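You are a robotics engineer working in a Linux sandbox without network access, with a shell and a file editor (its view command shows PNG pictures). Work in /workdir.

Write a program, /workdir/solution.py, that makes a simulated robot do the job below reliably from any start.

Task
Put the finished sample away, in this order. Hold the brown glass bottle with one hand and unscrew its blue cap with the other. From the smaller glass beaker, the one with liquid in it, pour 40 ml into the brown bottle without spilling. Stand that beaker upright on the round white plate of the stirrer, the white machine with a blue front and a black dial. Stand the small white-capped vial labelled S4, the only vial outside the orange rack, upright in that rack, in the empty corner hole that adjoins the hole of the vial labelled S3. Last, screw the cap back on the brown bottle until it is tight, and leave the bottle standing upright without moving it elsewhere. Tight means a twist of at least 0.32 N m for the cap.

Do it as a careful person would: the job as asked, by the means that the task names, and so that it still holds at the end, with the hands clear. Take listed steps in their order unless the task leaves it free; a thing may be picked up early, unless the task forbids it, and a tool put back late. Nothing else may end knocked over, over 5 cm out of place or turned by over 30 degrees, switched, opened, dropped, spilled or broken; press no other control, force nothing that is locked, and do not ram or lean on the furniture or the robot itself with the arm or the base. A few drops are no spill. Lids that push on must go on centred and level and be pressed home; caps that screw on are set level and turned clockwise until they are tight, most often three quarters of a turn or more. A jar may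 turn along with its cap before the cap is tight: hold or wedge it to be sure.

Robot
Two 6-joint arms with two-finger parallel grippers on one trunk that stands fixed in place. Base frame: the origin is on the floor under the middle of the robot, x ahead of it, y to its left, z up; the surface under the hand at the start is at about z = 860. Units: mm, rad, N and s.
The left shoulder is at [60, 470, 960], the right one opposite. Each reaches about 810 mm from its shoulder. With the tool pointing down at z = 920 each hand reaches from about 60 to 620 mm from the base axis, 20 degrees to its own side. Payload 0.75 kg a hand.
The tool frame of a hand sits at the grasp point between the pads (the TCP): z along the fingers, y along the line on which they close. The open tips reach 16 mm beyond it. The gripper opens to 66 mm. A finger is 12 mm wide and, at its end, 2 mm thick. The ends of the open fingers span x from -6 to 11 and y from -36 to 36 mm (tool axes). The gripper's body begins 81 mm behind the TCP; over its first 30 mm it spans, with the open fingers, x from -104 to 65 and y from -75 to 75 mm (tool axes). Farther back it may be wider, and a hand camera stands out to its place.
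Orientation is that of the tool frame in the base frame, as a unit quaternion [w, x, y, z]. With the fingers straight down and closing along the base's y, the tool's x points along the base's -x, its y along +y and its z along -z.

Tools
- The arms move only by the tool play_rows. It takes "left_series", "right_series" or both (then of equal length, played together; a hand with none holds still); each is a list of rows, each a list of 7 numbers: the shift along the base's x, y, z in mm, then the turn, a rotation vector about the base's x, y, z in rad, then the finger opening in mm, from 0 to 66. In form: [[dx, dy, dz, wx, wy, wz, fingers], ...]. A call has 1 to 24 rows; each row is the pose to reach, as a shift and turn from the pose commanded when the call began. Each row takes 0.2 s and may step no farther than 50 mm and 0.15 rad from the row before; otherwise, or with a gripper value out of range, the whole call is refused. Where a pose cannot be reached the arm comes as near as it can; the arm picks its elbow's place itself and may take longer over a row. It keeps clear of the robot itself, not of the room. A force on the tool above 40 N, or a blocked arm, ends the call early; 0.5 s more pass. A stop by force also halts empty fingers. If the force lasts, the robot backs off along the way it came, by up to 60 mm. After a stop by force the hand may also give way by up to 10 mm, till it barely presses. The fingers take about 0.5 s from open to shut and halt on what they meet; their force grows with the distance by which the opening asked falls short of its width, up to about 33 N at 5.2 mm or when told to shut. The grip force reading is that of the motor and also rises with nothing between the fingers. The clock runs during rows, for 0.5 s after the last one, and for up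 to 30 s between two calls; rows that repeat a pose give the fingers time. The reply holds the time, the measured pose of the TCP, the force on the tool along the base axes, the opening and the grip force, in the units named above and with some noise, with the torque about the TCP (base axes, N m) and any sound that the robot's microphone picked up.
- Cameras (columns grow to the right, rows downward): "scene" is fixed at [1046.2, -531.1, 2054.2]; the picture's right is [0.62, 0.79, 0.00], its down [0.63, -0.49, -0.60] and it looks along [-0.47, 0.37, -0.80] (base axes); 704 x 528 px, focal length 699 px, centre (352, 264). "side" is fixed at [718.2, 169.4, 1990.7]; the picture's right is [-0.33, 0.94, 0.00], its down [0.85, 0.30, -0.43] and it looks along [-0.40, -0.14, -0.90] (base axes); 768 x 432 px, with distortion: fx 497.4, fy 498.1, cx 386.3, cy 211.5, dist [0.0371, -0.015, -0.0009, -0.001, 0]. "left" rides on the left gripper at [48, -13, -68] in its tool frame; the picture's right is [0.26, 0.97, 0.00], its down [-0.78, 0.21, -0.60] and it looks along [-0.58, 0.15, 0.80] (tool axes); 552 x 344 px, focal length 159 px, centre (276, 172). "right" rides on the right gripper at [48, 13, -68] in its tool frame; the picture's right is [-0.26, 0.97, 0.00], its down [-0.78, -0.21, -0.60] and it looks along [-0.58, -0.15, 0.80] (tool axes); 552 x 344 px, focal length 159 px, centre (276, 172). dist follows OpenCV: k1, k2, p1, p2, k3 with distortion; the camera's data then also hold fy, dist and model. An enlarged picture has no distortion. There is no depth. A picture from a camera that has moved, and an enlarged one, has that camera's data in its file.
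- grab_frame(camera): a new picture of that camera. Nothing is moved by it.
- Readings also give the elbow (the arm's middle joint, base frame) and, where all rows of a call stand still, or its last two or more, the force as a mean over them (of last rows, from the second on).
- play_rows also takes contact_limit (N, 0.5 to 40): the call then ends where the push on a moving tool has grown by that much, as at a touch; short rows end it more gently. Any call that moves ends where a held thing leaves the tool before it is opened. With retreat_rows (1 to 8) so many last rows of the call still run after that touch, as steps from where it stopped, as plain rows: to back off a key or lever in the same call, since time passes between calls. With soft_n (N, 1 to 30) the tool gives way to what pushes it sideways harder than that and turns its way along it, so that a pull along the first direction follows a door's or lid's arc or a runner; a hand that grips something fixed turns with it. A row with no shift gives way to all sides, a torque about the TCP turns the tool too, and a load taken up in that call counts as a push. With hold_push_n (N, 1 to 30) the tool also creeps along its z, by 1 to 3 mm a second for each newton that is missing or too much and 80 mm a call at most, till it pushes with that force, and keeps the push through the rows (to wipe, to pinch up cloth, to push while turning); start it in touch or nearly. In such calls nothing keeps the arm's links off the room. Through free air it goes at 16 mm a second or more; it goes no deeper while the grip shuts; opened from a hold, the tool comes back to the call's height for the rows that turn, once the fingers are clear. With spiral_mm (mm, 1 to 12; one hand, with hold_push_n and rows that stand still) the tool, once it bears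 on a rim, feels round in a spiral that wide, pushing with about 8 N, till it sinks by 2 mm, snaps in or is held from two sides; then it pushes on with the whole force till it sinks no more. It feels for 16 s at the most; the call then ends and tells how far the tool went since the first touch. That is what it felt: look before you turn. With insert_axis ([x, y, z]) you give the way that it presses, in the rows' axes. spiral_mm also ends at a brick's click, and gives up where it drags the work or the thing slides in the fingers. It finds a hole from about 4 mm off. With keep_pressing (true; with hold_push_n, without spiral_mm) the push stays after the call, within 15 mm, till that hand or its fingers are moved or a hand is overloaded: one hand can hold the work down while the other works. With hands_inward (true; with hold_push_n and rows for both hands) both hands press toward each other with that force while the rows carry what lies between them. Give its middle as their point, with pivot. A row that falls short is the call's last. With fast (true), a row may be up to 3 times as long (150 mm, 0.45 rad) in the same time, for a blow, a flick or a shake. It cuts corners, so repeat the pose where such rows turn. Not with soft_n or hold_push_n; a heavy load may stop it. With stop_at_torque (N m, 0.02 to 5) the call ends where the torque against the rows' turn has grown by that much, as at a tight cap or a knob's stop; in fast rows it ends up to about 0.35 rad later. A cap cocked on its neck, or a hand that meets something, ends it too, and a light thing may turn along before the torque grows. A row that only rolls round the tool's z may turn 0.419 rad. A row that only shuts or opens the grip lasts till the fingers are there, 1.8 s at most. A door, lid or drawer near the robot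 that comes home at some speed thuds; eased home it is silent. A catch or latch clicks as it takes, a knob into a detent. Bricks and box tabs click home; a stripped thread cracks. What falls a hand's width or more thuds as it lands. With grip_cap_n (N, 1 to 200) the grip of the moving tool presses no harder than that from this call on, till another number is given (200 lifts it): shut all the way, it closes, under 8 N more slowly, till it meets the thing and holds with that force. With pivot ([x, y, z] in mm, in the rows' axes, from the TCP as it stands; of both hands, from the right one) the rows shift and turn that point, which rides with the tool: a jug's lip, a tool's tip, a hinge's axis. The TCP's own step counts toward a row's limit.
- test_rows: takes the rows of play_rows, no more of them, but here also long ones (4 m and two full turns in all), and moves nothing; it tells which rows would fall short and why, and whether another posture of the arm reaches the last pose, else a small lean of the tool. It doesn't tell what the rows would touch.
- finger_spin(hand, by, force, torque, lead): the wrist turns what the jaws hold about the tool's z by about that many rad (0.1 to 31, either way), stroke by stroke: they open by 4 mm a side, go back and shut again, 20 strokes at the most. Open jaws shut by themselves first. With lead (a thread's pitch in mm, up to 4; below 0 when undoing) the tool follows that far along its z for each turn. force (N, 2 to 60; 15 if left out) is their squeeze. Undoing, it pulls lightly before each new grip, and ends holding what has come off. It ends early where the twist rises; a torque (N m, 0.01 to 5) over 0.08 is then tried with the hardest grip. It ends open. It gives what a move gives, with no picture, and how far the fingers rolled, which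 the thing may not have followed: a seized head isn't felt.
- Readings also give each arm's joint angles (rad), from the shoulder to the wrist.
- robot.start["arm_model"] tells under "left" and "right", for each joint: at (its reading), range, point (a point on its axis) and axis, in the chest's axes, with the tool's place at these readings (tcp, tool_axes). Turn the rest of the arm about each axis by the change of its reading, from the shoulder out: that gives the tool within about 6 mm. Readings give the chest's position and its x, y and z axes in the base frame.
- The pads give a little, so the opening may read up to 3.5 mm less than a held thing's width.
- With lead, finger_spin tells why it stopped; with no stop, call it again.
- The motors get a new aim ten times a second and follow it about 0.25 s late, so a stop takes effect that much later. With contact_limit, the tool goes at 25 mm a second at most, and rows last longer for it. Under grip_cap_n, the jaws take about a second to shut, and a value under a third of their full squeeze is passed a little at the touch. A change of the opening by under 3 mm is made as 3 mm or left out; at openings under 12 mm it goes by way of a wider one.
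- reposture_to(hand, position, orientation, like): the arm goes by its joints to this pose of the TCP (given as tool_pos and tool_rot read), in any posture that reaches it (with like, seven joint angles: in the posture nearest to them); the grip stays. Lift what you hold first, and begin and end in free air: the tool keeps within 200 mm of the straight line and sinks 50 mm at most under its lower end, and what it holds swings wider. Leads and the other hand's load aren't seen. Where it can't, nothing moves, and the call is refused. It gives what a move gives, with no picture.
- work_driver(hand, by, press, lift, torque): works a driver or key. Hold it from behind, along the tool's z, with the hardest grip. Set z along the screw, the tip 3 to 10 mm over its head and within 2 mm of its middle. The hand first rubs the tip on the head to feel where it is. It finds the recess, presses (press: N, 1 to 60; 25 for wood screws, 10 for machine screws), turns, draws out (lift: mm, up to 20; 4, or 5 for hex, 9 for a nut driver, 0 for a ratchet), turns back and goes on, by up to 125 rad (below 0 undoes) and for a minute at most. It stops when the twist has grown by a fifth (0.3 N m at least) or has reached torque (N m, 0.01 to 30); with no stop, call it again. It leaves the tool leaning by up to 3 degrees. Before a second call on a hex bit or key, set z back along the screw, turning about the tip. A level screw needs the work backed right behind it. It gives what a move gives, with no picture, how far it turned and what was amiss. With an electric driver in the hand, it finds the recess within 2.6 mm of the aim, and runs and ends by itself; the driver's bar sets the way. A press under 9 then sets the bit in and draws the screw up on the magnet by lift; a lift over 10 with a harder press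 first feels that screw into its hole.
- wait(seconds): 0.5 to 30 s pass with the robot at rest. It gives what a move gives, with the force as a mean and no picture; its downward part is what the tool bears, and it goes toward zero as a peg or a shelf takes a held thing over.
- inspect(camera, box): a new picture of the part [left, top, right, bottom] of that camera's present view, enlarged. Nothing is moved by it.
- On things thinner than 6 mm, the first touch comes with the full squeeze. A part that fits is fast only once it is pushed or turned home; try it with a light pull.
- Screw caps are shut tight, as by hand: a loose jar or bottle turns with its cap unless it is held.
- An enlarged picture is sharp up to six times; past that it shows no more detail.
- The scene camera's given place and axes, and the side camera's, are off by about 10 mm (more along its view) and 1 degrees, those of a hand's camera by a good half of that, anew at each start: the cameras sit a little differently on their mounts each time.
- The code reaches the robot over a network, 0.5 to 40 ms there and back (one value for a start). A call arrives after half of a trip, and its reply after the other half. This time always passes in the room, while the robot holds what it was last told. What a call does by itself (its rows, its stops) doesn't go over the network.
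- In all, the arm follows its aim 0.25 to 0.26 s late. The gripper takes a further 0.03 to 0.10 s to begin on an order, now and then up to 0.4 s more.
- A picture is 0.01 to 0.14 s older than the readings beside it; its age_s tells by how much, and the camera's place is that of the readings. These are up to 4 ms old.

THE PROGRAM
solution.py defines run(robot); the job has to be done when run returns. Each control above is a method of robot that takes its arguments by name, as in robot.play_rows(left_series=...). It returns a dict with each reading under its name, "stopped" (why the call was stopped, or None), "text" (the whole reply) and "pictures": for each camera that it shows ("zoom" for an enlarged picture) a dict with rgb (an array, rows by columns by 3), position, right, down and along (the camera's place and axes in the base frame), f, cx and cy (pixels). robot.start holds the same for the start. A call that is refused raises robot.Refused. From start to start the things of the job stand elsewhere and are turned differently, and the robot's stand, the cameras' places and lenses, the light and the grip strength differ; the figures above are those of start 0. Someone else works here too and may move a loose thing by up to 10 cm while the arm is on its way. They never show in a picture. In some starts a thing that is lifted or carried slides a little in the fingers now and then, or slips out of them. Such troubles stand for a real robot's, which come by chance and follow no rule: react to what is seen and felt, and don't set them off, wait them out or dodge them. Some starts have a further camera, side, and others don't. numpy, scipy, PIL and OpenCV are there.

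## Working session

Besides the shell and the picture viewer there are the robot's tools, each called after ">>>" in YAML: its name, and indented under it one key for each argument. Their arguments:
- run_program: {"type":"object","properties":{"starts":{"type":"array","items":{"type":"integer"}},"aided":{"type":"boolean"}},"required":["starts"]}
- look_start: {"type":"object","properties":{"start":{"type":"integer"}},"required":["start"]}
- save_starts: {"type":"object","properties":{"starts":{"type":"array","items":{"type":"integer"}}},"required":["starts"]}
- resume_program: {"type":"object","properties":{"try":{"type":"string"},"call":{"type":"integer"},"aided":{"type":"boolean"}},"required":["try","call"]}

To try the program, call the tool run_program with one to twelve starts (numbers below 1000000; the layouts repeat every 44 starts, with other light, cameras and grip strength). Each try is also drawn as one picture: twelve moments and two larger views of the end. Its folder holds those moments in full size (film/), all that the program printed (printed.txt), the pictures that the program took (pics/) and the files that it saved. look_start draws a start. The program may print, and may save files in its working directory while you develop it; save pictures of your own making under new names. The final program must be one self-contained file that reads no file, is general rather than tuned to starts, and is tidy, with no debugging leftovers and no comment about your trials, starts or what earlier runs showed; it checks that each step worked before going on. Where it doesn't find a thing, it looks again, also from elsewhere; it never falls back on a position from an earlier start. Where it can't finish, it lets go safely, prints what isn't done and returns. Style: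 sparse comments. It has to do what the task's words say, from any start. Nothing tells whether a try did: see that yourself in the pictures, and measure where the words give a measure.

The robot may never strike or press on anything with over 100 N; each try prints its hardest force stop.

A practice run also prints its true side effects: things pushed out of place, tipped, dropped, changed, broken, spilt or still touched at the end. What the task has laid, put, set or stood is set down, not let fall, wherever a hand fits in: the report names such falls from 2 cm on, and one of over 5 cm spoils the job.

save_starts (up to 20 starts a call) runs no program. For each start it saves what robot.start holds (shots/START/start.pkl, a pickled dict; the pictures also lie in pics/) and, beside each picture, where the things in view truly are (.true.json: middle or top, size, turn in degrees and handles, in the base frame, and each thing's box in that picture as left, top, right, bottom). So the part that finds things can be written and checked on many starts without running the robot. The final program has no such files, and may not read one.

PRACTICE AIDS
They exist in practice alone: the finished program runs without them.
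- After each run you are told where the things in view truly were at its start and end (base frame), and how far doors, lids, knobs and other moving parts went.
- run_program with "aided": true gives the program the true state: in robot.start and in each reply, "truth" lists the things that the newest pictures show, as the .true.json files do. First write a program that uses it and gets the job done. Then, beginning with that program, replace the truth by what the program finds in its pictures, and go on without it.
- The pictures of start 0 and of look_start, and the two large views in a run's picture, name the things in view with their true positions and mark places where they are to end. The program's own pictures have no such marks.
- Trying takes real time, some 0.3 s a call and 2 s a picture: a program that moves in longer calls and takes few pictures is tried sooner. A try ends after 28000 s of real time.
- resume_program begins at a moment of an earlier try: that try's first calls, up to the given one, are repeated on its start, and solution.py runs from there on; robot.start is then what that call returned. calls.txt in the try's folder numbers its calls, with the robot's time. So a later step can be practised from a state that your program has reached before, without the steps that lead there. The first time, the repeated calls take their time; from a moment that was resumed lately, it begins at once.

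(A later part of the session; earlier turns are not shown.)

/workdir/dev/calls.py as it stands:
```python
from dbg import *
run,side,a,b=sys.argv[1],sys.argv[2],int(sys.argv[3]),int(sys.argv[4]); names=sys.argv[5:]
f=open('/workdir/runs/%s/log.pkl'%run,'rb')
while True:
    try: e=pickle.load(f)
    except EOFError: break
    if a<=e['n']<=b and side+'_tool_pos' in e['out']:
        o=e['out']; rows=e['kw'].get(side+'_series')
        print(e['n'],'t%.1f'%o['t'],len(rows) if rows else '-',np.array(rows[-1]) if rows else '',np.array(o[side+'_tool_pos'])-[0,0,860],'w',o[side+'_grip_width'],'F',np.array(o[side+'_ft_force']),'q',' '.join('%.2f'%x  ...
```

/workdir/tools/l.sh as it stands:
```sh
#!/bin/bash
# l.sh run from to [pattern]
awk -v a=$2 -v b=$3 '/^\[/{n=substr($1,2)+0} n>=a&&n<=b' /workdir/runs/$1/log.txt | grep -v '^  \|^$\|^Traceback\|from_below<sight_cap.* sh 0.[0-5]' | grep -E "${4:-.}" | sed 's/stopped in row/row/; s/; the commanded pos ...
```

>>> run_program:
  starts: [207,208,215,213,197,198,204,234,319,33]
  aided: true

```text
start 207: the program ran to its end; ended at 768 s after 452 calls; force stops 0; side effects: beaker tipped; spilled 58 ml or g; beaker was dropped, not set down; something was spilt; picture: runs/066_start207/film.png
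truly, at the start (base frame, mm): lab bottle middle [471.0, -73.0, 928.0], turned -95.0 degrees; small beaker middle [437.0, -286.0, 896.0], turned 69.0 degrees; stirrer plate top [700.0, -220.0, 930.0], turned -90.0 degrees; sample vial middle [400.0, 0.0, 888.0], turned -90.0 degrees; vial rack back third hole top [583.0, 34.0, 864.0], turned -87.0 degrees; cap middle [471.0, -73.0, 989.0], turned -95.0 degrees; fluorescence detector zero key middle [601.0, 540.0, 992.0], slid to -0.0 (shut 0.0, open 1.0); fluorescence detector ex key middle [600.0, 560.0, 999.0], slid to -0.0 (shut 0.0, open 1.0); fluorescence detector digit three key middle [600.0, 577.0, 999.0], slid to -0.0 (shut 0.0, open 1.0); fluorescence detector em key middle [600.0, 560.0, 984.0], slid to -0.0 (shut 0.0, open 1.0); fluorescence detector digit six key middle [600.0, 577.0, 984.0], slid to -0.0 (shut 0.0, open 1.0); fluorescence detector ce key middle [600.0, 560.0, 968.0], slid to -0.0 (shut 0.0, open 1.0); fluorescence detector read key middle [601.0, 540.0, 961.0], slid to -0.0 (shut 0.0, open 1.0); fluorescence detector digit nine key middle [600.0, 577.0, 968.0], slid to -0.0 (shut 0.0, open 1.0); vial cap middle [400.0, 0.0, 914.0], turned -90.0 degrees; fluorescence detector ok key middle [600.0, 568.0, 953.0], slid to -0.0 (shut 0.0, open 1.0)
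truly, at the end (base frame, mm): lab bottle middle [472.0, -72.0, 928.0], turned -94.0 degrees; small beaker middle [454.0, -316.0, 885.0], turned 82.0 degrees; stirrer plate top [700.0, -220.0, 930.0], turned -90.0 degrees; sample vial middle [400.0, 0.0, 888.0], turned -90.0 degrees; vial rack back third hole top [583.0, 34.0, 864.0], turned -87.0 degrees; measuring cylinder middle [540.0, -540.0, 985.0], turned -90.0 degrees; fluorescence detector zero key middle [601.0, 540.0, 992.0], slid to -0.0 (shut 0.0, open 1.0); fluorescence detector ex key middle [600.0, 560.0, 999.0], slid to -0.0 (shut 0.0, open 1.0); fluorescence detector digit three key middle [600.0, 577.0, 999.0], slid to -0.0 (shut 0.0, open 1.0); fluorescence detector em key middle [600.0, 560.0, 984.0], slid to -0.0 (shut 0.0, open 1.0); fluorescence detector read key middle [601.0, 540.0, 961.0], slid to -0.0 (shut 0.0, open 1.0); fluorescence detector digit six key middle [600.0, 577.0, 984.0], slid to -0.0 (shut 0.0, open 1.0); fluorescence detector ce key middle [600.0, 560.0, 968.0], slid to -0.0 (shut 0.0, open 1.0); sponge middle [525.0, -350.0, 873.0]; fluorescence detector digit nine key middle [600.0, 577.0, 968.0], slid to -0.0 (shut 0.0, open 1.0); fluorescence detector ok key middle [600.0, 568.0, 953.0], slid to -0.0 (shut 0.0, open 1.0)
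truly, parts that move: fluorescence detector zero key slides from 0 (shut) to 1 (open) mm: -0 at the start, -0 to -0 on the way, -0 at the end; fluorescence detector ex key slides from 0 (shut) to 1 (open) mm: -0 at the start, -0 to -0 on the way, -0 at the end; fluorescence detector digit three key slides from 0 (shut) to 1 (open) mm: -0 at the start, -0 to -0 on the way, -0 at the end; fluorescence detector em key slides from 0 (shut) to 1 (open) mm: -0 at the start, -0 to -0 on the way, -0 at the end; fluorescence detector digit six key slides from 0 (shut) to 1 (open) mm: -0 at the start, -0 to -0 on the way, -0 at the end; fluorescence detector ce key slides from 0 (shut) to 1 (open) mm: -0 at the start, -0 to -0 on the way, -0 at the end; fluorescence detector read key slides from 0 (shut) to 1 (open) mm: -0 at the start, -0 to -0 on the way, -0 at the end; fluorescence detector digit nine key slides from 0 (shut) to 1 (open) mm: -0 at the start, -0 to -0 on the way, -0 at the end
FAIL pour 179 Slipped('the small beaker slipped from the right hand')
FAIL pour 236 Failed('the small beaker is not to be found')
FAIL pour 289 Failed('the small beaker is not to be found')
FAIL pour 342 Failed('the small beaker is not to be found')
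FAIL pour 395 Failed('the small beaker is not to be found')
FAIL pour 448 Failed('the small beaker is not to be found')

start 208: the program ran to its end; ended at 917 s after 510 calls; force stops 0; side effects: none; picture: runs/066_start208/film.png
truly, at the start (base frame, mm): lab bottle middle [409.0, -59.0, 928.0], turned 59.0 degrees; small beaker middle [377.0, -263.0, 896.0], turned 173.0 degrees; stirrer plate top [700.0, -170.0, 930.0], turned -90.0 degrees; sample vial middle [400.0, 50.0, 888.0], turned -90.0 degrees; vial rack back third hole top [583.0, 84.0, 864.0], turned -87.0 degrees; cap middle [409.0, -59.0, 989.0], turned 59.0 degrees; fluorescence detector zero key middle [601.0, 590.0, 992.0], slid to -0.0 (shut 0.0, open 1.0); vial cap middle [400.0, 50.0, 914.0], turned -90.0 degrees; fluorescence detector read key middle [601.0, 590.0, 961.0], slid to -0.0 (shut 0.0, open 1.0); fluorescence detector ok key middle [600.0, 618.0, 953.0], slid to -0.0 (shut 0.0, open 1.0); cell lid middle [694.0, 461.0, 1059.0], turned to -0.0 degrees (shut 0.0, open 120.0); glass syringe middle [537.0, 324.0, 865.0], turned 86.0 degrees; medium beaker middle [535.0, -160.0, 907.0], turned -70.0 degrees; sealed reference cell middle [608.0, 339.0, 891.0], turned -94.0 degrees; sealed reference cell middle [606.0, 313.0, 891.0], turned -94.0 degrees; syringe plunger middle [531.0, 246.0, 865.0], slid to -0.0 (shut 0.0, open 60.0)
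truly, at the end (base frame, mm): lab bottle middle [405.0, -57.0, 928.0], turned 59.0 degrees; small beaker middle [700.0, -171.0, 966.0], turned 160.0 degrees; stirrer plate top [700.0, -170.0, 930.0], turned -90.0 degrees; sample vial middle [586.0, 83.0, 892.0], turned -76.0 degrees; vial rack back third hole top [583.0, 84.0, 864.0], turned -87.0 degrees; measuring cylinder middle [540.0, -490.0, 985.0], turned -90.0 degrees; fluorescence detector zero key middle [601.0, 590.0, 992.0], slid to -0.0 (shut 0.0, open 1.0); sponge middle [525.0, -300.0, 873.0]; mixer cup middle [630.0, -380.0, 951.0], slid to -0.0 (shut 0.0, open 4.0); fluorescence detector read key middle [601.0, 590.0, 961.0], slid to -0.0 (shut 0.0, open 1.0); glass syringe middle [537.0, 324.0, 865.0], turned 86.0 degrees; weighing dish middle [538.0, -585.0, 871.0], turned -90.0 degrees; jar lid middle [535.0, -670.0, 929.0], turned -100.0 degrees; cell lid middle [694.0, 461.0, 1059.0], turned to -0.0 degrees (shut 0.0, open 120.0); fluorescence detector ok key middle [600.0, 618.0, 953.0], slid to -0.0 (shut 0.0, open 1.0); vortex mixer middle [630.0, -380.0, 899.0], turned -95.0 degrees
truly, parts that move: fluorescence detector zero key slides from 0 (shut) to 1 (open) mm: -0 at the start, -0 to -0 on the way, -0 at the end; fluorescence detector read key slides from 0 (shut) to 1 (open) mm: -0 at the start, -0 to -0 on the way, -0 at the end; fluorescence detector ok key slides from 0 (shut) to 1 (open) mm: -0 at the start, -0 to -0 on the way, -0 at the end; cell lid turns from 0 (shut) to 120 (open) degrees: -0 at the start, -0 to -0 on the way, -0 at the end; syringe plunger slides from 0 (shut) to 60 (open) mm: -0 at the start, -0 to -0 on the way, -0 at the end; mixer cup slides from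 0 (shut) to 4 (open) mm: -0 at the start, -0 to -0 on the way, -0 at the end; stirrer dial turns from 0 (shut) to 180 (open) degrees: 0 at the start, 0 to 0 on the way, 0 at the end; spare eject button slides from 0 (shut) to 2 (open) mm: -0 at the start, -0 to -0 on the way, -0 at the end
Poured 39.3 ml.
DONE [54.9, 25.2, 15.6] 0.95 7.6

start 215: the program ran to its end; ended at 860 s after 479 calls; force stops 0; side effects: none; picture: runs/066_start215/film.png
truly, at the start (base frame, mm): lab bottle middle [394.0, -67.0, 928.0], turned -160.0 degrees; small beaker middle [380.0, -207.0, 896.0], turned -38.0 degrees; stirrer plate top [700.0, -120.0, 930.0], turned -90.0 degrees; sample vial middle [400.0, 100.0, 888.0], turned -90.0 degrees; vial rack back third hole top [583.0, 134.0, 864.0], turned -87.0 degrees; cap middle [394.0, -67.0, 989.0], turned -160.0 degrees; fluorescence detector zero key middle [601.0, 641.0, 992.0], slid to -0.0 (shut 0.0, open 1.0); fluorescence detector ex key middle [600.0, 660.0, 999.0], slid to -0.0 (shut 0.0, open 1.0); glass syringe middle [537.0, 374.0, 865.0], turned 86.0 degrees; medium beaker middle [535.0, -110.0, 907.0], turned -70.0 degrees; fluorescence detector em key middle [600.0, 660.0, 984.0], slid to -0.0 (shut 0.0, open 1.0); fluorescence detector digit three key middle [600.0, 677.0, 999.0], slid to -0.0 (shut 0.0, open 1.0); fluorescence detector read key middle [601.0, 641.0, 961.0], slid to -0.0 (shut 0.0, open 1.0); fluorescence detector digit six key middle [600.0, 677.0, 984.0], slid to -0.0 (shut 0.0, open 1.0); fluorescence detector digit two key middle [599.0, 694.0, 999.0], slid to -0.0 (shut 0.0, open 1.0); sponge middle [525.0, -250.0, 873.0]
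truly, at the end (base frame, mm): lab bottle middle [359.0, 3.0, 928.0], turned -162.0 degrees; small beaker middle [696.0, -119.0, 966.0], turned -48.0 degrees; stirrer plate top [700.0, -120.0, 930.0], turned -90.0 degrees; sample vial middle [585.0, 134.0, 892.0], turned -75.0 degrees; vial rack back third hole top [583.0, 134.0, 864.0], turned -87.0 degrees; measuring cylinder middle [540.0, -440.0, 985.0], turned -90.0 degrees; jar lid middle [535.0, -620.0, 929.0], turned -100.0 degrees; glass syringe middle [537.0, 374.0, 865.0], turned 86.0 degrees; weighing dish middle [538.0, -535.0, 871.0], turned -90.0 degrees; syringe plunger middle [531.0, 296.0, 865.0], slid to -0.0 (shut 0.0, open 60.0); mixer cup middle [630.0, -330.0, 951.0], slid to -0.0 (shut 0.0, open 4.0); vial cap middle [537.0, 216.0, 918.0], turned -100.0 degrees; salt jar middle [535.0, -620.0, 896.0], turned -100.0 degrees; sponge middle [525.0, -250.0, 873.0]; fluorescence detector zero key middle [601.0, 641.0, 992.0], slid to -0.0 (shut 0.0, open 1.0); sealed reference cell middle [608.0, 389.0, 891.0], turned -94.0 degrees
truly, parts that move: fluorescence detector zero key slides from 0 (shut) to 1 (open) mm: -0 at the start, -0 to -0 on the way, -0 at the end; fluorescence detector ex key slides from 0 (shut) to 1 (open) mm: -0 at the start, -0 to -0 on the way, -0 at the end; fluorescence detector em key slides from 0 (shut) to 1 (open) mm: -0 at the start, -0 to -0 on the way, -0 at the end; fluorescence detector digit three key slides from 0 (shut) to 1 (open) mm: -0 at the start, -0 to -0 on the way, -0 at the end; fluorescence detector read key slides from 0 (shut) to 1 (open) mm: -0 at the start, -0 to -0 on the way, -0 at the end; fluorescence detector digit six key slides from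 0 (shut) to 1 (open) mm: -0 at the start, -0 to -0 on the way, -0 at the end; fluorescence detector digit two key slides from 0 (shut) to 1 (open) mm: -0 at the start, -0 to -0 on the way, -0 at the end; cell lid turns from 0 (shut) to 120 (open) degrees: -0 at the start, -0 to -0 on the way, -0 at the end
searched brown bottle 167
Poured 39.3 ml.
DONE [55.5, 16.3] 0.96 7.8

start 213: the program ran to its end; ended at 706 s after 412 calls; force stops 0; side effects: none; picture: runs/066_start213/film.png
truly, at the start (base frame, mm): lab bottle middle [348.0, -92.0, 928.0], turned 3.0 degrees; small beaker middle [436.0, -285.0, 896.0], turned 29.0 degrees; stirrer plate top [700.0, -220.0, 930.0], turned -90.0 degrees; sample vial middle [400.0, 0.0, 888.0], turned -90.0 degrees; vial rack back third hole top [583.0, 34.0, 864.0], turned -87.0 degrees; cap middle [348.0, -92.0, 989.0], turned 3.0 degrees; fluorescence detector zero key middle [601.0, 540.0, 992.0], slid to -0.0 (shut 0.0, open 1.0); fluorescence detector read key middle [601.0, 540.0, 961.0], slid to -0.0 (shut 0.0, open 1.0); vial cap middle [400.0, 0.0, 914.0], turned -90.0 degrees; fluorescence detector ok key middle [600.0, 568.0, 953.0], slid to -0.0 (shut 0.0, open 1.0); medium beaker middle [535.0, -210.0, 907.0], turned -70.0 degrees; cell lid middle [694.0, 411.0, 1059.0], turned to -0.0 degrees (shut 0.0, open 120.0); bottle cap middle [650.0, -95.0, 1023.0], turned -90.0 degrees; sponge middle [525.0, -350.0, 873.0]; glass syringe middle [537.0, 274.0, 865.0], turned 86.0 degrees; stirrer dial middle [586.0, -259.0, 894.0], turned to 0.0 degrees (shut 0.0, open 180.0)
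truly, at the end (base frame, mm): lab bottle middle [346.0, -88.0, 928.0], turned 6.0 degrees; small beaker middle [696.0, -220.0, 966.0], turned 25.0 degrees; stirrer plate top [700.0, -220.0, 930.0], turned -90.0 degrees; sample vial middle [586.0, 32.0, 892.0], turned -76.0 degrees; vial rack back third hole top [583.0, 34.0, 864.0], turned -87.0 degrees; measuring cylinder middle [540.0, -540.0, 985.0], turned -90.0 degrees; fluorescence detector zero key middle [601.0, 540.0, 992.0], slid to -0.0 (shut 0.0, open 1.0); sponge middle [525.0, -350.0, 873.0]; fluorescence detector read key middle [601.0, 540.0, 961.0], slid to -0.0 (shut 0.0, open 1.0); mixer cup middle [630.0, -430.0, 951.0], slid to -0.0 (shut 0.0, open 4.0); cap middle [346.0, -88.0, 989.0], turned -41.0 degrees; fluorescence detector ok key middle [600.0, 568.0, 953.0], slid to -0.0 (shut 0.0, open 1.0); medium beaker middle [535.0, -210.0, 907.0], turned -70.0 degrees; cell lid middle [694.0, 411.0, 1059.0], turned to -0.0 degrees (shut 0.0, open 120.0); vortex mixer middle [630.0, -430.0, 899.0], turned -95.0 degrees; glass syringe middle [537.0, 274.0, 865.0], turned 86.0 degrees
truly, parts that move: fluorescence detector zero key slides from 0 (shut) to 1 (open) mm: -0 at the start, -0 to -0 on the way, -0 at the end; fluorescence detector read key slides from 0 (shut) to 1 (open) mm: -0 at the start, -0 to -0 on the way, -0 at the end; fluorescence detector ok key slides from 0 (shut) to 1 (open) mm: -0 at the start, -0 to -0 on the way, -0 at the end; cell lid turns from 0 (shut) to 120 (open) degrees: -0 at the start, -0 to -0 on the way, -0 at the end; stirrer dial turns from 0 (shut) to 180 (open) degrees: 0 at the start, 0 to 0 on the way, 0 at the end; mixer cup slides from 0 (shut)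 to 4 (open) mm: -0 at the start, -0 to -0 on the way, -0 at the end; spare eject button slides from 0 (shut) to 2 (open) mm: -0 at the start, -0 to -0 on the way, -0 at the end; spare disc tray slides from 0 (shut) to 140 (open) mm: 0 at the start, 0 to 0 on the way, 0 at the end
Poured 39.7 ml.
DONE [55.3, 15.6] 0.96 7.6

start 197: the program ran to its end; ended at 938 s after 556 calls; force stops 0; side effects: none; picture: runs/066_start197/film.png
truly, at the start (base frame, mm): lab bottle middle [439.0, -117.0, 928.0], turned 89.0 degrees; small beaker middle [444.0, -301.0, 896.0], turned 75.0 degrees; stirrer plate top [700.0, -220.0, 930.0], turned -90.0 degrees; sample vial middle [400.0, 0.0, 888.0], turned -90.0 degrees; vial rack back third hole top [583.0, 34.0, 864.0], turned -87.0 degrees; cap middle [439.0, -117.0, 989.0], turned 89.0 degrees; fluorescence detector zero key middle [601.0, 541.0, 992.0], slid to -0.0 (shut 0.0, open 1.0); fluorescence detector ex key middle [600.0, 560.0, 999.0], slid to -0.0 (shut 0.0, open 1.0); fluorescence detector digit three key middle [600.0, 577.0, 999.0], slid to -0.0 (shut 0.0, open 1.0); fluorescence detector digit one key middle [598.0, 611.0, 999.0], slid to -0.0 (shut 0.0, open 1.0); fluorescence detector read key middle [601.0, 541.0, 961.0], slid to -0.0 (shut 0.0, open 1.0); fluorescence detector ok key middle [600.0, 569.0, 953.0], slid to -0.0 (shut 0.0, open 1.0); vial cap middle [400.0, 0.0, 914.0], turned -90.0 degrees; medium beaker middle [535.0, -210.0, 907.0], turned -70.0 degrees; cell lid middle [694.0, 411.0, 1059.0], turned to -0.0 degrees (shut 0.0, open 120.0); bottle cap middle [650.0, -95.0, 1023.0], turned -90.0 degrees
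truly, at the end (base frame, mm): lab bottle middle [432.0, -114.0, 928.0], turned 90.0 degrees; small beaker middle [698.0, -221.0, 966.0], turned 62.0 degrees; stirrer plate top [700.0, -220.0, 930.0], turned -90.0 degrees; sample vial middle [585.0, 34.0, 892.0], turned -76.0 degrees; vial rack back third hole top [583.0, 34.0, 864.0], turned -87.0 degrees; measuring cylinder middle [540.0, -540.0, 985.0], turned -90.0 degrees; fluorescence detector zero key middle [601.0, 541.0, 992.0], slid to -0.0 (shut 0.0, open 1.0); fluorescence detector ex key middle [600.0, 560.0, 999.0], slid to -0.0 (shut 0.0, open 1.0); fluorescence detector digit three key middle [600.0, 577.0, 999.0], slid to -0.0 (shut 0.0, open 1.0); sponge middle [525.0, -350.0, 873.0]; fluorescence detector read key middle [601.0, 541.0, 961.0], slid to -0.0 (shut 0.0, open 1.0); fluorescence detector digit one key middle [598.0, 611.0, 999.0], slid to -0.0 (shut 0.0, open 1.0); fluorescence detector ok key middle [600.0, 569.0, 953.0], slid to -0.0 (shut 0.0, open 1.0); mixer cup middle [630.0, -430.0, 951.0], slid to -0.0 (shut 0.0, open 4.0); cap middle [432.0, -114.0, 989.0], turned -117.0 degrees; cell lid middle [694.0, 411.0, 1059.0], turned to -0.0 degrees (shut 0.0, open 120.0)
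truly, parts that move: fluorescence detector zero key slides from 0 (shut) to 1 (open) mm: -0 at the start, -0 to -0 on the way, -0 at the end; fluorescence detector ex key slides from 0 (shut) to 1 (open) mm: -0 at the start, -0 to -0 on the way, -0 at the end; fluorescence detector digit three key slides from 0 (shut) to 1 (open) mm: -0 at the start, -0 to -0 on the way, -0 at the end; fluorescence detector digit one key slides from 0 (shut) to 1 (open) mm: -0 at the start, -0 to -0 on the way, -0 at the end; fluorescence detector read key slides from 0 (shut) to 1 (open) mm: -0 at the start, -0 to -0 on the way, -0 at the end; fluorescence detector ok key slides from 0 (shut) to 1 (open) mm: -0 at the start, -0 to -0 on the way, -0 at the end; cell lid turns from 0 (shut) to 120 (open) degrees: -0 at the start, -0 to -0 on the way, -0 at the end; mixer cup slides from 0 (shut) to 4 (open) mm: -0 at the start, -0 to -0 on the way, -0 at the end
Poured 41.7 ml.
FAIL stand 292 Failed('the small beaker has slid in the fingers')
DONE [55.6, 19.2, 13.9] 0.76 10.3

start 198: the program ran to its end; ended at 760 s after 438 calls; force stops 0; side effects: none; picture: runs/066_start198/film.png
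truly, at the start (base frame, mm): lab bottle middle [350.0, -111.0, 928.0], turned 132.0 degrees; small beaker middle [328.0, -305.0, 896.0], turned -34.0 degrees; stirrer plate top [650.0, -220.0, 930.0], turned -90.0 degrees; sample vial middle [350.0, 0.0, 888.0], turned -90.0 degrees; vial rack back third hole top [533.0, 34.0, 864.0], turned -87.0 degrees; cap middle [350.0, -111.0, 989.0], turned 132.0 degrees; fluorescence detector zero key middle [551.0, 540.0, 992.0], slid to -0.0 (shut 0.0, open 1.0); fluorescence detector read key middle [551.0, 540.0, 961.0], slid to -0.0 (shut 0.0, open 1.0); fluorescence detector ok key middle [550.0, 568.0, 953.0], slid to -0.0 (shut 0.0, open 1.0); cell lid middle [644.0, 411.0, 1059.0], turned to -0.0 degrees (shut 0.0, open 120.0); medium beaker middle [485.0, -210.0, 907.0], turned -70.0 degrees; vial cap middle [350.0, 0.0, 914.0], turned -90.0 degrees; bottle cap middle [600.0, -95.0, 1023.0], turned -90.0 degrees; glass syringe middle [487.0, 274.0, 865.0], turned 86.0 degrees; sponge middle [475.0, -350.0, 873.0]; sealed reference cell middle [558.0, 289.0, 891.0], turned -94.0 degrees
truly, at the end (base frame, mm): lab bottle middle [345.0, -114.0, 928.0], turned 129.0 degrees; small beaker middle [648.0, -218.0, 966.0], turned -42.0 degrees; stirrer plate top [650.0, -220.0, 930.0], turned -90.0 degrees; sample vial middle [534.0, 33.0, 892.0], turned -75.0 degrees; vial rack back third hole top [533.0, 34.0, 864.0], turned -87.0 degrees; measuring cylinder middle [490.0, -540.0, 985.0], turned -90.0 degrees; fluorescence detector zero key middle [551.0, 540.0, 992.0], slid to -0.0 (shut 0.0, open 1.0); fluorescence detector read key middle [551.0, 540.0, 961.0], slid to -0.0 (shut 0.0, open 1.0); sponge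 middle [475.0, -350.0, 873.0]; fluorescence detector ok key middle [550.0, 568.0, 953.0], slid to -0.0 (shut 0.0, open 1.0); mixer cup middle [580.0, -430.0, 951.0], slid to -0.0 (shut 0.0, open 4.0); cell lid middle [644.0, 411.0, 1059.0], turned to -0.0 degrees (shut 0.0, open 120.0); cap middle [345.0, -114.0, 989.0], turned 69.0 degrees; vortex mixer middle [580.0, -430.0, 899.0], turned -95.0 degrees; glass syringe middle [487.0, 274.0, 865.0], turned 86.0 degrees; medium beaker middle [485.0, -210.0, 907.0], turned -70.0 degrees
truly, parts that move: fluorescence detector zero key slides from 0 (shut) to 1 (open) mm: -0 at the start, -0 to -0 on the way, -0 at the end; fluorescence detector read key slides from 0 (shut) to 1 (open) mm: -0 at the start, -0 to -0 on the way, -0 at the end; fluorescence detector ok key slides from 0 (shut) to 1 (open) mm: -0 at the start, -0 to -0 on the way, -0 at the end; cell lid turns from 0 (shut) to 120 (open) degrees: -0 at the start, -0 to -0 on the way, -0 at the end; stirrer dial turns from 0 (shut) to 180 (open) degrees: 0 at the start, 0 to 0 on the way, 0 at the end; mixer cup slides from 0 (shut) to 4 (open) mm: -0 at the start, -0 to -0 on the way, -0 at the end; spare eject button slides from 0 (shut) to 2 (open) mm: -0 at the start, -0 to -0 on the way, -0 at the end; spare computer power button slides from 0 (shut) to 2 (open) mm: -0 at the start, -0 to -0 on the way, -0 at the end
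Poured 38.7 ml.
DONE [55.3, 16.5] 0.88 7.8

start 204: the program ran to its end; ended at 917 s after 535 calls; force stops 0; side effects: none; picture: runs/066_start204/film.png
truly, at the start (base frame, mm): lab bottle middle [319.0, -211.0, 928.0], turned 177.0 degrees; small beaker middle [350.0, -299.0, 896.0], turned -90.0 degrees; stirrer plate top [650.0, -220.0, 930.0], turned -90.0 degrees; sample vial middle [350.0, 0.0, 888.0], turned -90.0 degrees; vial rack back third hole top [533.0, 34.0, 864.0], turned -87.0 degrees; cap middle [319.0, -211.0, 989.0], turned 177.0 degrees; fluorescence detector zero key middle [551.0, 541.0, 992.0], slid to -0.0 (shut 0.0, open 1.0); fluorescence detector read key middle [551.0, 541.0, 961.0], slid to -0.0 (shut 0.0, open 1.0); fluorescence detector ok key middle [550.0, 569.0, 953.0], slid to -0.0 (shut 0.0, open 1.0); cell lid middle [644.0, 411.0, 1059.0], turned to -0.0 degrees (shut 0.0, open 120.0); medium beaker middle [485.0, -210.0, 907.0], turned -70.0 degrees; vial cap middle [350.0, 0.0, 914.0], turned -90.0 degrees; bottle cap middle [600.0, -95.0, 1023.0], turned -90.0 degrees; sponge middle [475.0, -350.0, 873.0]; glass syringe middle [487.0, 274.0, 865.0], turned 86.0 degrees; stirrer dial middle [536.0, -259.0, 894.0], turned to 0.0 degrees (shut 0.0, open 180.0)
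truly, at the end (base frame, mm): lab bottle middle [321.0, -208.0, 928.0], turned -180.0 degrees; small beaker middle [648.0, -215.0, 966.0], turned -116.0 degrees; stirrer plate top [650.0, -220.0, 930.0], turned -90.0 degrees; sample vial middle [535.0, 33.0, 892.0], turned -75.0 degrees; vial rack back third hole top [533.0, 34.0, 864.0], turned -87.0 degrees; cap middle [321.0, -208.0, 989.0], turned 47.0 degrees; measuring cylinder middle [490.0, -540.0, 985.0], turned -90.0 degrees; fluorescence detector zero key middle [551.0, 541.0, 992.0], slid to -0.0 (shut 0.0, open 1.0); mixer cup middle [580.0, -430.0, 951.0], slid to -0.0 (shut 0.0, open 4.0); sponge middle [475.0, -350.0, 873.0]; fluorescence detector read key middle [551.0, 541.0, 961.0], slid to -0.0 (shut 0.0, open 1.0); fluorescence detector ok key middle [550.0, 569.0, 953.0], slid to -0.0 (shut 0.0, open 1.0); cell lid middle [644.0, 411.0, 1059.0], turned to -0.0 degrees (shut 0.0, open 120.0); vortex mixer middle [580.0, -430.0, 899.0], turned -95.0 degrees; medium beaker middle [485.0, -210.0, 907.0], turned -70.0 degrees; stirrer dial middle [536.0, -259.0, 894.0], turned to 0.0 degrees (shut 0.0, open 180.0)
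truly, parts that move: fluorescence detector zero key slides from 0 (shut) to 1 (open) mm: -0 at the start, -0 to -0 on the way, -0 at the end; fluorescence detector read key slides from 0 (shut) to 1 (open) mm: -0 at the start, -0 to -0 on the way, -0 at the end; fluorescence detector ok key slides from 0 (shut) to 1 (open) mm: -0 at the start, -0 to -0 on the way, -0 at the end; cell lid turns from 0 (shut) to 120 (open) degrees: -0 at the start, -0 to -0 on the way, -0 at the end; stirrer dial turns from 0 (shut) to 180 (open) degrees: 0 at the start, 0 to 0 on the way, 0 at the end; mixer cup slides from 0 (shut) to 4 (open) mm: -0 at the start, -0 to -0 on the way, -0 at the end; spare computer power button slides from 0 (shut) to 2 (open) mm: -0 at the start, -0 to -0 on the way, -0 at the end; spare eject button slides from 0 (shut) to 2 (open) mm: -0 at the start, -0 to -0 on the way, -0 at the end
Poured 40.8 ml.
DONE [57.3, 22.6, 19.2, 16.6] 1.18 9.0

start 234: the program ran to its end; ended at 1294 s after 760 calls; force stops 0; side effects: none; picture: runs/066_start234/film.png
truly, at the start (base frame, mm): lab bottle middle [358.0, 28.0, 928.0], turned -110.0 degrees; small beaker middle [430.0, -183.0, 896.0], turned -81.0 degrees; stirrer plate top [700.0, -120.0, 930.0], turned -90.0 degrees; sample vial middle [400.0, 100.0, 888.0], turned -90.0 degrees; vial rack back third hole top [583.0, 134.0, 864.0], turned -87.0 degrees; cap middle [358.0, 28.0, 989.0], turned -110.0 degrees; measuring cylinder middle [540.0, -440.0, 985.0], turned -90.0 degrees; vial cap middle [400.0, 100.0, 914.0], turned -90.0 degrees; jar lid middle [535.0, -620.0, 929.0], turned -100.0 degrees; weighing dish middle [538.0, -535.0, 871.0], turned -90.0 degrees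; salt jar middle [535.0, -620.0, 896.0], turned -100.0 degrees; vial cap middle [539.0, 174.0, 918.0], turned -92.0 degrees; vial cap middle [541.0, 132.0, 918.0], turned -84.0 degrees; vial cap middle [537.0, 216.0, 918.0], turned -100.0 degrees; bottle cap middle [560.0, -735.0, 983.0], turned -80.0 degrees; mixer cup middle [630.0, -330.0, 951.0], slid to -0.0 (shut 0.0, open 4.0)
truly, at the end (base frame, mm): lab bottle middle [358.0, 22.0, 928.0], turned -107.0 degrees; small beaker middle [699.0, -119.0, 966.0], turned -107.0 degrees; stirrer plate top [700.0, -120.0, 930.0], turned -90.0 degrees; sample vial middle [583.0, 135.0, 892.0], turned -47.0 degrees; vial rack back third hole top [583.0, 134.0, 864.0], turned -87.0 degrees; measuring cylinder middle [540.0, -440.0, 985.0], turned -90.0 degrees; jar lid middle [535.0, -620.0, 929.0], turned -100.0 degrees; glass syringe middle [537.0, 374.0, 865.0], turned 86.0 degrees; weighing dish middle [538.0, -535.0, 871.0], turned -90.0 degrees; mixer cup middle [630.0, -330.0, 951.0], slid to -0.0 (shut 0.0, open 4.0); syringe plunger middle [531.0, 296.0, 865.0], slid to -0.0 (shut 0.0, open 60.0); vial cap middle [537.0, 216.0, 918.0], turned -100.0 degrees; salt jar middle [535.0, -620.0, 896.0], turned -100.0 degrees; sponge middle [525.0, -250.0, 873.0]; sealed reference cell middle [608.0, 389.0, 891.0], turned -94.0 degrees; sealed reference cell middle [606.0, 363.0, 891.0], turned -94.0 degrees
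truly, parts that move: mixer cup slides from 0 (shut) to 4 (open) mm: -0 at the start, -0 to -0 on the way, -0 at the end; cell lid turns from 0 (shut) to 120 (open) degrees: -0 at the start, -0 to -0 on the way, -0 at the end; syringe plunger slides from 0 (shut) to 60 (open) mm: -0 at the start, -0 to -0 on the way, -0 at the end; stirrer dial turns from 0 (shut) to 180 (open) degrees: 0 at the start, 0 to 0 on the way, 0 at the end; spare eject button slides from 0 (shut) to 2 (open) mm: -0 at the start, -0 to -0 on the way, -0 at the end; fluorescence detector zero key slides from 0 (shut) to 1 (open) mm: -0 at the start, -0 to -0 on the way, -0 at the end; spare computer power button slides from 0 (shut) to 2 (open) mm: -0 at the start, -0 to -0 on the way, -0 at the end; top lab drawer unit drawer slides from 0 (shut) to 455 (open) mm: 0 at the start, 0 to 0 on the way, 0 at the end
FAIL pour 297 Failed('the small beaker has slid in the fingers')
Poured 40.1 ml.
DONE [55.6, 17.7, 17.4, 17.2, 17.1, 17.1, 15.3] 0.92 7.7

start 319: the program ran to its end; ended at 1046 s after 585 calls; force stops 0; side effects: none; picture: runs/066_start319/film.png
truly, at the start (base frame, mm): lab bottle middle [425.0, -2.0, 928.0], turned -142.0 degrees; small beaker middle [435.0, -213.0, 896.0], turned -28.0 degrees; stirrer plate top [700.0, -120.0, 930.0], turned -90.0 degrees; sample vial middle [400.0, 100.0, 888.0], turned -90.0 degrees; vial rack back third hole top [583.0, 134.0, 864.0], turned -87.0 degrees; measuring cylinder middle [540.0, -440.0, 985.0], turned -90.0 degrees; jar lid middle [535.0, -620.0, 929.0], turned -100.0 degrees; weighing dish middle [538.0, -535.0, 871.0], turned -90.0 degrees; fluorescence detector zero key middle [601.0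, 641.0, 992.0], slid to -0.0 (shut 0.0, open 1.0); salt jar middle [535.0, -620.0, 896.0], turned -100.0 degrees; glass syringe middle [537.0, 374.0, 865.0], turned 86.0 degrees; fluorescence detector read key middle [601.0, 641.0, 961.0], slid to -0.0 (shut 0.0, open 1.0); cell lid middle [694.0, 511.0, 1059.0], turned to -0.0 degrees (shut 0.0, open 120.0); bottle cap middle [560.0, -735.0, 983.0], turned -80.0 degrees; mixer cup middle [630.0, -330.0, 951.0], slid to -0.0 (shut 0.0, open 4.0); fluorescence detector ok key middle [600.0, 669.0, 953.0], slid to -0.0 (shut 0.0, open 1.0)
truly, at the end (base frame, mm): lab bottle middle [425.0, -5.0, 928.0], turned -144.0 degrees; small beaker middle [693.0, -120.0, 966.0], turned -38.0 degrees; stirrer plate top [700.0, -120.0, 930.0], turned -90.0 degrees; sample vial middle [584.0, 132.0, 892.0], turned -74.0 degrees; vial rack back third hole top [583.0, 134.0, 864.0], turned -87.0 degrees; measuring cylinder middle [540.0, -440.0, 985.0], turned -90.0 degrees; jar lid middle [535.0, -620.0, 929.0], turned -100.0 degrees; glass syringe middle [537.0, 374.0, 865.0], turned 86.0 degrees; weighing dish middle [538.0, -535.0, 871.0], turned -90.0 degrees; syringe plunger middle [531.0, 296.0, 865.0], slid to -0.0 (shut 0.0, open 60.0); vial cap middle [537.0, 216.0, 918.0], turned -100.0 degrees; mixer cup middle [630.0, -330.0, 951.0], slid to -0.0 (shut 0.0, open 4.0); fluorescence detector zero key middle [601.0, 641.0, 992.0], slid to -0.0 (shut 0.0, open 1.0); salt jar middle [535.0, -620.0, 896.0], turned -100.0 degrees; sealed reference cell middle [608.0, 389.0, 891.0], turned -94.0 degrees; sealed reference cell middle [606.0, 363.0, 891.0], turned -94.0 degrees
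truly, parts that move: fluorescence detector zero key slides from 0 (shut) to 1 (open) mm: -0 at the start, -0 to -0 on the way, -0 at the end; fluorescence detector read key slides from 0 (shut) to 1 (open) mm: -0 at the start, -0 to -0 on the way, -0 at the end; cell lid turns from 0 (shut) to 120 (open) degrees: -0 at the start, -0 to -0 on the way, -0 at the end; mixer cup slides from 0 (shut) to 4 (open) mm: -0 at the start, -0 to -0 on the way, -0 at the end; fluorescence detector ok key slides from 0 (shut) to 1 (open) mm: -0 at the start, -0 to -0 on the way, -0 at the end; tare key slides from 0 (shut) to 2 (open) mm: -0 at the start, -0 to -0 on the way, -0 at the end; stirrer dial turns from 0 (shut) to 180 (open) degrees: 0 at the start, 0 to 0 on the way, 0 at the end; spare eject button slides from 0 (shut) to 2 (open) mm: -0 at the start, -0 to -0 on the way, -0 at the end
FAIL pour 249 Failed('the small beaker has slid in the fingers')
Poured 39.1 ml.
DONE [57.3, 19.8, 19.7, 18.2] 0.99 7.6

start 33: the program ran to its end; ended at 705 s after 414 calls; force stops 0; side effects: none; picture: runs/066_start33/film.png
truly, at the start (base frame, mm): lab bottle middle [367.0, -64.0, 928.0], turned -47.0 degrees; small beaker middle [418.0, -192.0, 896.0], turned -49.0 degrees; stirrer plate top [700.0, -120.0, 930.0], turned -90.0 degrees; sample vial middle [400.0, 100.0, 888.0], turned -90.0 degrees; vial rack back third hole top [583.0, 134.0, 864.0], turned -87.0 degrees; measuring cylinder middle [540.0, -440.0, 985.0], turned -90.0 degrees; jar lid middle [535.0, -620.0, 929.0], turned -100.0 degrees; weighing dish middle [538.0, -535.0, 871.0], turned -90.0 degrees; fluorescence detector zero key middle [601.0, 641.0, 992.0], slid to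 -0.0 (shut 0.0, open 1.0); salt jar middle [535.0, -620.0, 896.0], turned -100.0 degrees; glass syringe middle [537.0, 374.0, 865.0], turned 86.0 degrees; fluorescence detector read key middle [601.0, 641.0, 961.0], slid to -0.0 (shut 0.0, open 1.0); cell lid middle [694.0, 511.0, 1059.0], turned to -0.0 degrees (shut 0.0, open 120.0); fluorescence detector ok key middle [600.0, 669.0, 953.0], slid to -0.0 (shut 0.0, open 1.0); mixer cup middle [630.0, -330.0, 951.0], slid to -0.0 (shut 0.0, open 4.0); syringe plunger middle [531.0, 296.0, 865.0], slid to -0.0 (shut 0.0, open 60.0)
truly, at the end (base frame, mm): lab bottle middle [367.0, -62.0, 928.0], turned -45.0 degrees; small beaker middle [696.0, -119.0, 966.0], turned -48.0 degrees; stirrer plate top [700.0, -120.0, 930.0], turned -90.0 degrees; sample vial middle [585.0, 133.0, 892.0], turned -75.0 degrees; vial rack back third hole top [583.0, 134.0, 864.0], turned -87.0 degrees; measuring cylinder middle [540.0, -440.0, 985.0], turned -90.0 degrees; jar lid middle [535.0, -620.0, 929.0], turned -100.0 degrees; glass syringe middle [537.0, 374.0, 865.0], turned 86.0 degrees; weighing dish middle [538.0, -535.0, 871.0], turned -90.0 degrees; syringe plunger middle [531.0, 296.0, 865.0], slid to -0.0 (shut 0.0, open 60.0); vial cap middle [537.0, 216.0, 918.0], turned -100.0 degrees; mixer cup middle [630.0, -330.0, 951.0], slid to -0.0 (shut 0.0, open 4.0); salt jar middle [535.0, -620.0, 896.0], turned -100.0 degrees; fluorescence detector zero key middle [601.0, 641.0, 992.0], slid to -0.0 (shut 0.0, open 1.0); sealed reference cell middle [608.0, 389.0, 891.0], turned -94.0 degrees; sponge middle [525.0, -250.0, 873.0]
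truly, parts that move: fluorescence detector zero key slides from 0 (shut) to 1 (open) mm: -0 at the start, -0 to -0 on the way, -0 at the end; fluorescence detector read key slides from 0 (shut) to 1 (open) mm: -0 at the start, -0 to -0 on the way, -0 at the end; cell lid turns from 0 (shut) to 120 (open) degrees: -0 at the start, -0 to -0 on the way, -0 at the end; fluorescence detector ok key slides from 0 (shut) to 1 (open) mm: -0 at the start, -0 to -0 on the way, -0 at the end; mixer cup slides from 0 (shut) to 4 (open) mm: -0 at the start, -0 to -0 on the way, -0 at the end; syringe plunger slides from 0 (shut) to 60 (open) mm: -0 at the start, -0 to -0 on the way, -0 at the end; stirrer dial turns from 0 (shut) to 180 (open) degrees: 0 at the start, 0 to 0 on the way, 0 at the end; spare eject button slides from 0 (shut) to 2 (open) mm: -0 at the start, -0 to -0 on the way, -0 at the end
Poured 39.0 ml.
DONE [54.8, 15.8] 0.71 7.8
```

```bash
cd /workdir && grep -h cross runs/066*/log.txt | cut -c1-260; cd dev; python3 calls.py 066_start207 right 170 181 'small beaker' | cut -c1-260; python3 calls.py 063_start207 right 174 181 'small beaker'| cut -c1-260; cd ..; W=200 tools/l.sh 066_start207 170 180
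```

```text
[22 t32] cross right w66 took 0.8 from 0.78 0.17 1.51 -1.62 0.01 0.15 to 0.78 0.17 1.53 -1.74 -0.10 0.13 aim 0.78 0.17 1.54 -1.74 -0.11 0.13 goal 0.76 0.17 1.59 -2.09 -0.46 0.06 moved [-16.4  12.3 -12.5] None
[202 t385] cross right w66 took 1.2 from 0.40 -0.34 2.56 -0.11 -0.01 0.16 to 0.40 -0.41 2.51 -0.10 0.11 0.15 aim 0.40 -0.42 2.50 0.01 0.11 0.04 goal 0.40 -0.42 2.50 0.03 0.13 0.02 moved [ 1.1 -1.6 28.4] None
[47 t88] cross left w66 took 1.1 from -0.86 0.30 1.33 1.71 -0.01 0.59 to -0.89 0.34 1.26 1.56 0.11 0.81 aim -0.89 0.36 1.24 1.51 0.11 0.85 goal -1.08 0.61 0.74 0.18 0.94 2.67 moved [10.5 -3.  13.3] None
[217 t427] cross right w66 took 1.3 from 0.76 0.17 1.50 -1.14 0.02 -0.31 to 0.76 0.17 1.52 -1.37 -0.10 -0.22 aim 0.75 0.17 1.53 -1.37 -0.10 -0.23 goal 0.74 0.17 1.59 -2.07 -0.47 0.02 moved [-14.9  12.7  -6.2] None
[221 t432] cross right w66 took 0.9 from 0.85 0.31 1.32 -1.68 -0.00 -0.64 to 0.87 0.35 1.25 -1.50 0.11 -0.90 aim 0.88 0.37 1.24 -1.48 0.12 -0.91 goal 1.06 0.61 0.74 -0.16 0.93 -2.70 moved [10.7  2.7 11.9] None
[266 t516] cross right w66 took 1.5 from 0.61 -0.33 2.64 0.55 -0.02 -0.56 to 0.61 -0.44 2.61 0.13 0.11 -0.14 aim 0.62 -0.45 2.60 0.07 0.11 -0.07 goal 0.62 -0.47 2.60 -0.15 0.16 0.14 moved [-7.7 -0.6 26.8] None
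[24 t35] cross right w66 took 1.1 from 0.86 0.30 1.33 -1.82 -0.01 -0.47 to 0.89 0.34 1.26 -1.65 0.11 -0.72 aim 0.89 0.36 1.24 -1.61 0.11 -0.75 goal 1.08 0.61 0.73 -0.18 0.94 -2.67 moved [10.1  3.6 14.2] None
[23 t32] cross right w66 took 0.9 from 0.78 0.17 1.51 -1.65 0.01 0.18 to 0.78 0.17 1.53 -1.81 -0.11 0.20 aim 0.77 0.17 1.54 -1.77 -0.11 0.15 goal 0.76 0.17 1.59 -2.09 -0.46 0.06 moved [-16.3  12.6 -16.5] None
[27 t38] cross right w66 took 1.2 from 0.86 0.31 1.32 -1.83 -0.01 -0.47 to 0.89 0.34 1.25 -1.68 0.10 -0.69 aim 0.89 0.36 1.24 -1.62 0.11 -0.75 goal 1.08 0.61 0.74 -0.18 0.94 -2.66 moved [10.6  2.4 16. ] None
[52 t90] cross left w66 took 1.2 from -0.86 0.31 1.31 1.78 -0.02 0.52 to -0.88 0.34 1.24 1.62 0.10 0.76 aim -0.89 0.37 1.23 1.58 0.10 0.79 goal -1.08 0.61 0.74 0.18 0.94 2.66 moved [ 9.8 -2.5 15.4] None
[20 t26] cross right w66 took 1.0 from 1.00 0.21 1.56 0.94 -0.01 0.56 to 0.98 0.21 1.53 0.82 0.11 0.54 aim 0.98 0.19 1.52 0.84 0.11 0.50 goal 0.83 0.19 1.27 0.00 1.21 -0.00 moved [-6.7  2.7 -1.8] None
[272 t520] cross right w66 took 1.5 from 0.58 -0.09 2.02 -2.30 -0.02 2.17 to 0.59 -0.10 2.01 -1.77 0.09 1.63 aim 0.59 -0.12 2.00 -1.71 0.10 1.58 goal 0.59 -0.13 1.95 0.10 0.47 -0.23 moved [ 12.4 -16.8  18. ] None
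171 t353.3 -  [ 383.2 -315.    73.5] w 65.6 F [ 0.4 -0.8  8. ] q 0.45 -0.23 2.62 0.01 -0.21 -0.03  ([437.0, -286.0, 896.0], 69.0, 0)
173 t355.2 6 [ 20.6   6.3 -18.2   0.   -0.   -0.   66. ] [ 399.1 -310.    50.7] w 65.6 F [-9.7 -5.5  5.3] q 0.44 -0.09 2.59 0.01 -0.33 -0.03  ([437.0, -286.0, 896.0], 69.0, 0)
174 t357.5 9 [ 39.6  21.5 -11.2   0.   -0.    0.   66. ] [ 439.4 -289.5   39.3] w 65.6 F [-10.   -7.2   4.7] q 0.45 0.07 2.45 0.01 -0.34 -0.03  ([437.0, -286.0, 896.0], 69.0, 0)
175 t359.4 3 [0. 0. 0. 0. 0. 0. 0.] [ 440.1 -288.6   39.8] w 49.8 F [-8.3 -5.4  5.2] q 0.45 0.07 2.44 0.02 -0.34 -0.04  ([438.0, -285.0, 896.0], 69.0, 0)
176 t361.3 7 [ 1.3 -0.5 54.9  0.  -0.   0.   0. ] [ 439.9 -288.6   80.3] w 49.8 F [  0.2  -1.5 -14.6] q 0.45 -0.06 2.41 -0.01 -0.19 -0.02  ([438.0, -286.0, 936.0], 69.0, 0)
178 t363.6 6 [-1.5 -0.1 33.1  0.  -0.   0.   0. ] [ 440.2 -288.9  113.1] w 49.8 F [  0.5  -0.7 -13.1] q 0.45 -0.14 2.36 0.01 -0.05 -0.03  ([438.0, -287.0, 969.0], 69.0, 0)
179 t366.2 7 [-3.6 -0.5 82.4  0.   0.   0.   0. ] [ 439.9 -287.   197.7] w 0.0 F [-1.  -1.1 -0.2] q 0.44 -0.29 2.19 0.05 0.26 -0.08 stopped in row 7 (right hand): the held thing left ([459.0, -275.0, 887.0], 83.0, 89)
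180 t367.4 -  [ 439.9 -287.   197.6] w 0.0 F [ 0.9 -0.5 -0.5] q 0.44 -0.29 2.19 0.05 0.26 -0.08  ([456.0, -304.0, 885.0], 83.0, 89)
181 t368.1 -  [ 439.9 -287.   197.6] w 0.0 F [ 0.3 -1.   0.3] q 0.44 -0.29 2.19 0.05 0.26 -0.08  ([456.0, -304.0, 885.0], 83.0, 89)
174 t354.1 3 [0. 0. 0. 0. 0. 0. 0.] [ 440.6 -287.4   40.9] w 49.8 F [-9.7 -3.8  2.2] q 0.45 0.07 2.44 -0.01 -0.34 -0.02  ([438.0, -284.0, 896.0], 69.0, 1)
175 t356.0 7 [ 3.1 -1.4 56.3  0.  -0.  -0.   0. ] [ 442.6 -288.7   83.1] w 49.8 F [ -0.8   0.6 -13.2] q 0.44 -0.06 2.40 -0.05 -0.18 0.01  ([440.0, -286.0, 939.0], 69.0, 1)
177 t358.3 6 [-0.6  0.6 34.4  0.  -0.   0.   0. ] [ 443.8 -288.8  116.3] w 49.8 F [  0.3  -0.9 -12.9] q 0.44 -0.14 2.35 -0.09 -0.05 0.07  ([442.0, -287.0, 972.0], 69.0, 1)
178 t359.4 7 [-3.3 -0.6 79.7  0.   0.   0.   0. ] [ 444.7 -288.9  129.7] w 49.8 F [  1.3  -0.6 -13.3] q 0.44 -0.17 2.33 -0.10 0.00 0.07  ([443.0, -287.0, 985.0], 69.0, 1)
179 t361.3 6 [-3.9 -0.5 66.2  0.   0.   0.   0. ] [ 442.5 -286.3  196.3] w 49.8 F [ -0.3   2.3 -10.7] q 0.44 -0.28 2.19 0.07 0.24 -0.09  ([441.0, -285.0, 1052.0], 69.0, 2)
180 t365.6 19 [ 49.6 180.9  -6.9  -0.6   0.    1.    0. ] [ 492.9 -109.4  199.1] w 49.8 F [-19.2 -13.1  -9.3] q 0.58 0.40 1.13 0.35 1.15 -1.15  ([494.0, -112.0, 1055.0], 132.0, 26)
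[170 t351] fit Bottle mind n80 sh 0.59 [465.9 -69.2 0.1] moved [-1.5 -1.6 0. ] tilt0.0 err [-6.1 2.8 0.1]
[172 t353] fit Beaker confirm<lift<pour sh 0.58 [434.9 -282.1 0.5] moved [1.3 -0.4 0.5] tilt0.0 err [-2.1 3.9 0.5]
[175 t359] shut right small beaker 49.80 [435.7 -280.6 38.6]
[177 t361] review Beaker lift<pour same err [-3.5 4. 1.1] tilt 0.36 0
[179 t366] right follow<line<reach<rise stop: row 7 (right hand): the held thing left the tool [-1. -1.1 -0.2] T-0.01 w0.0 [436.5 -281.3 196.7] ['heard: thud', 'stopped in row 7 (right hand): the held
[179 t366] Traceback (most recent call last):
<run_path>.Slipped: the small beaker slipped from the right hand
```

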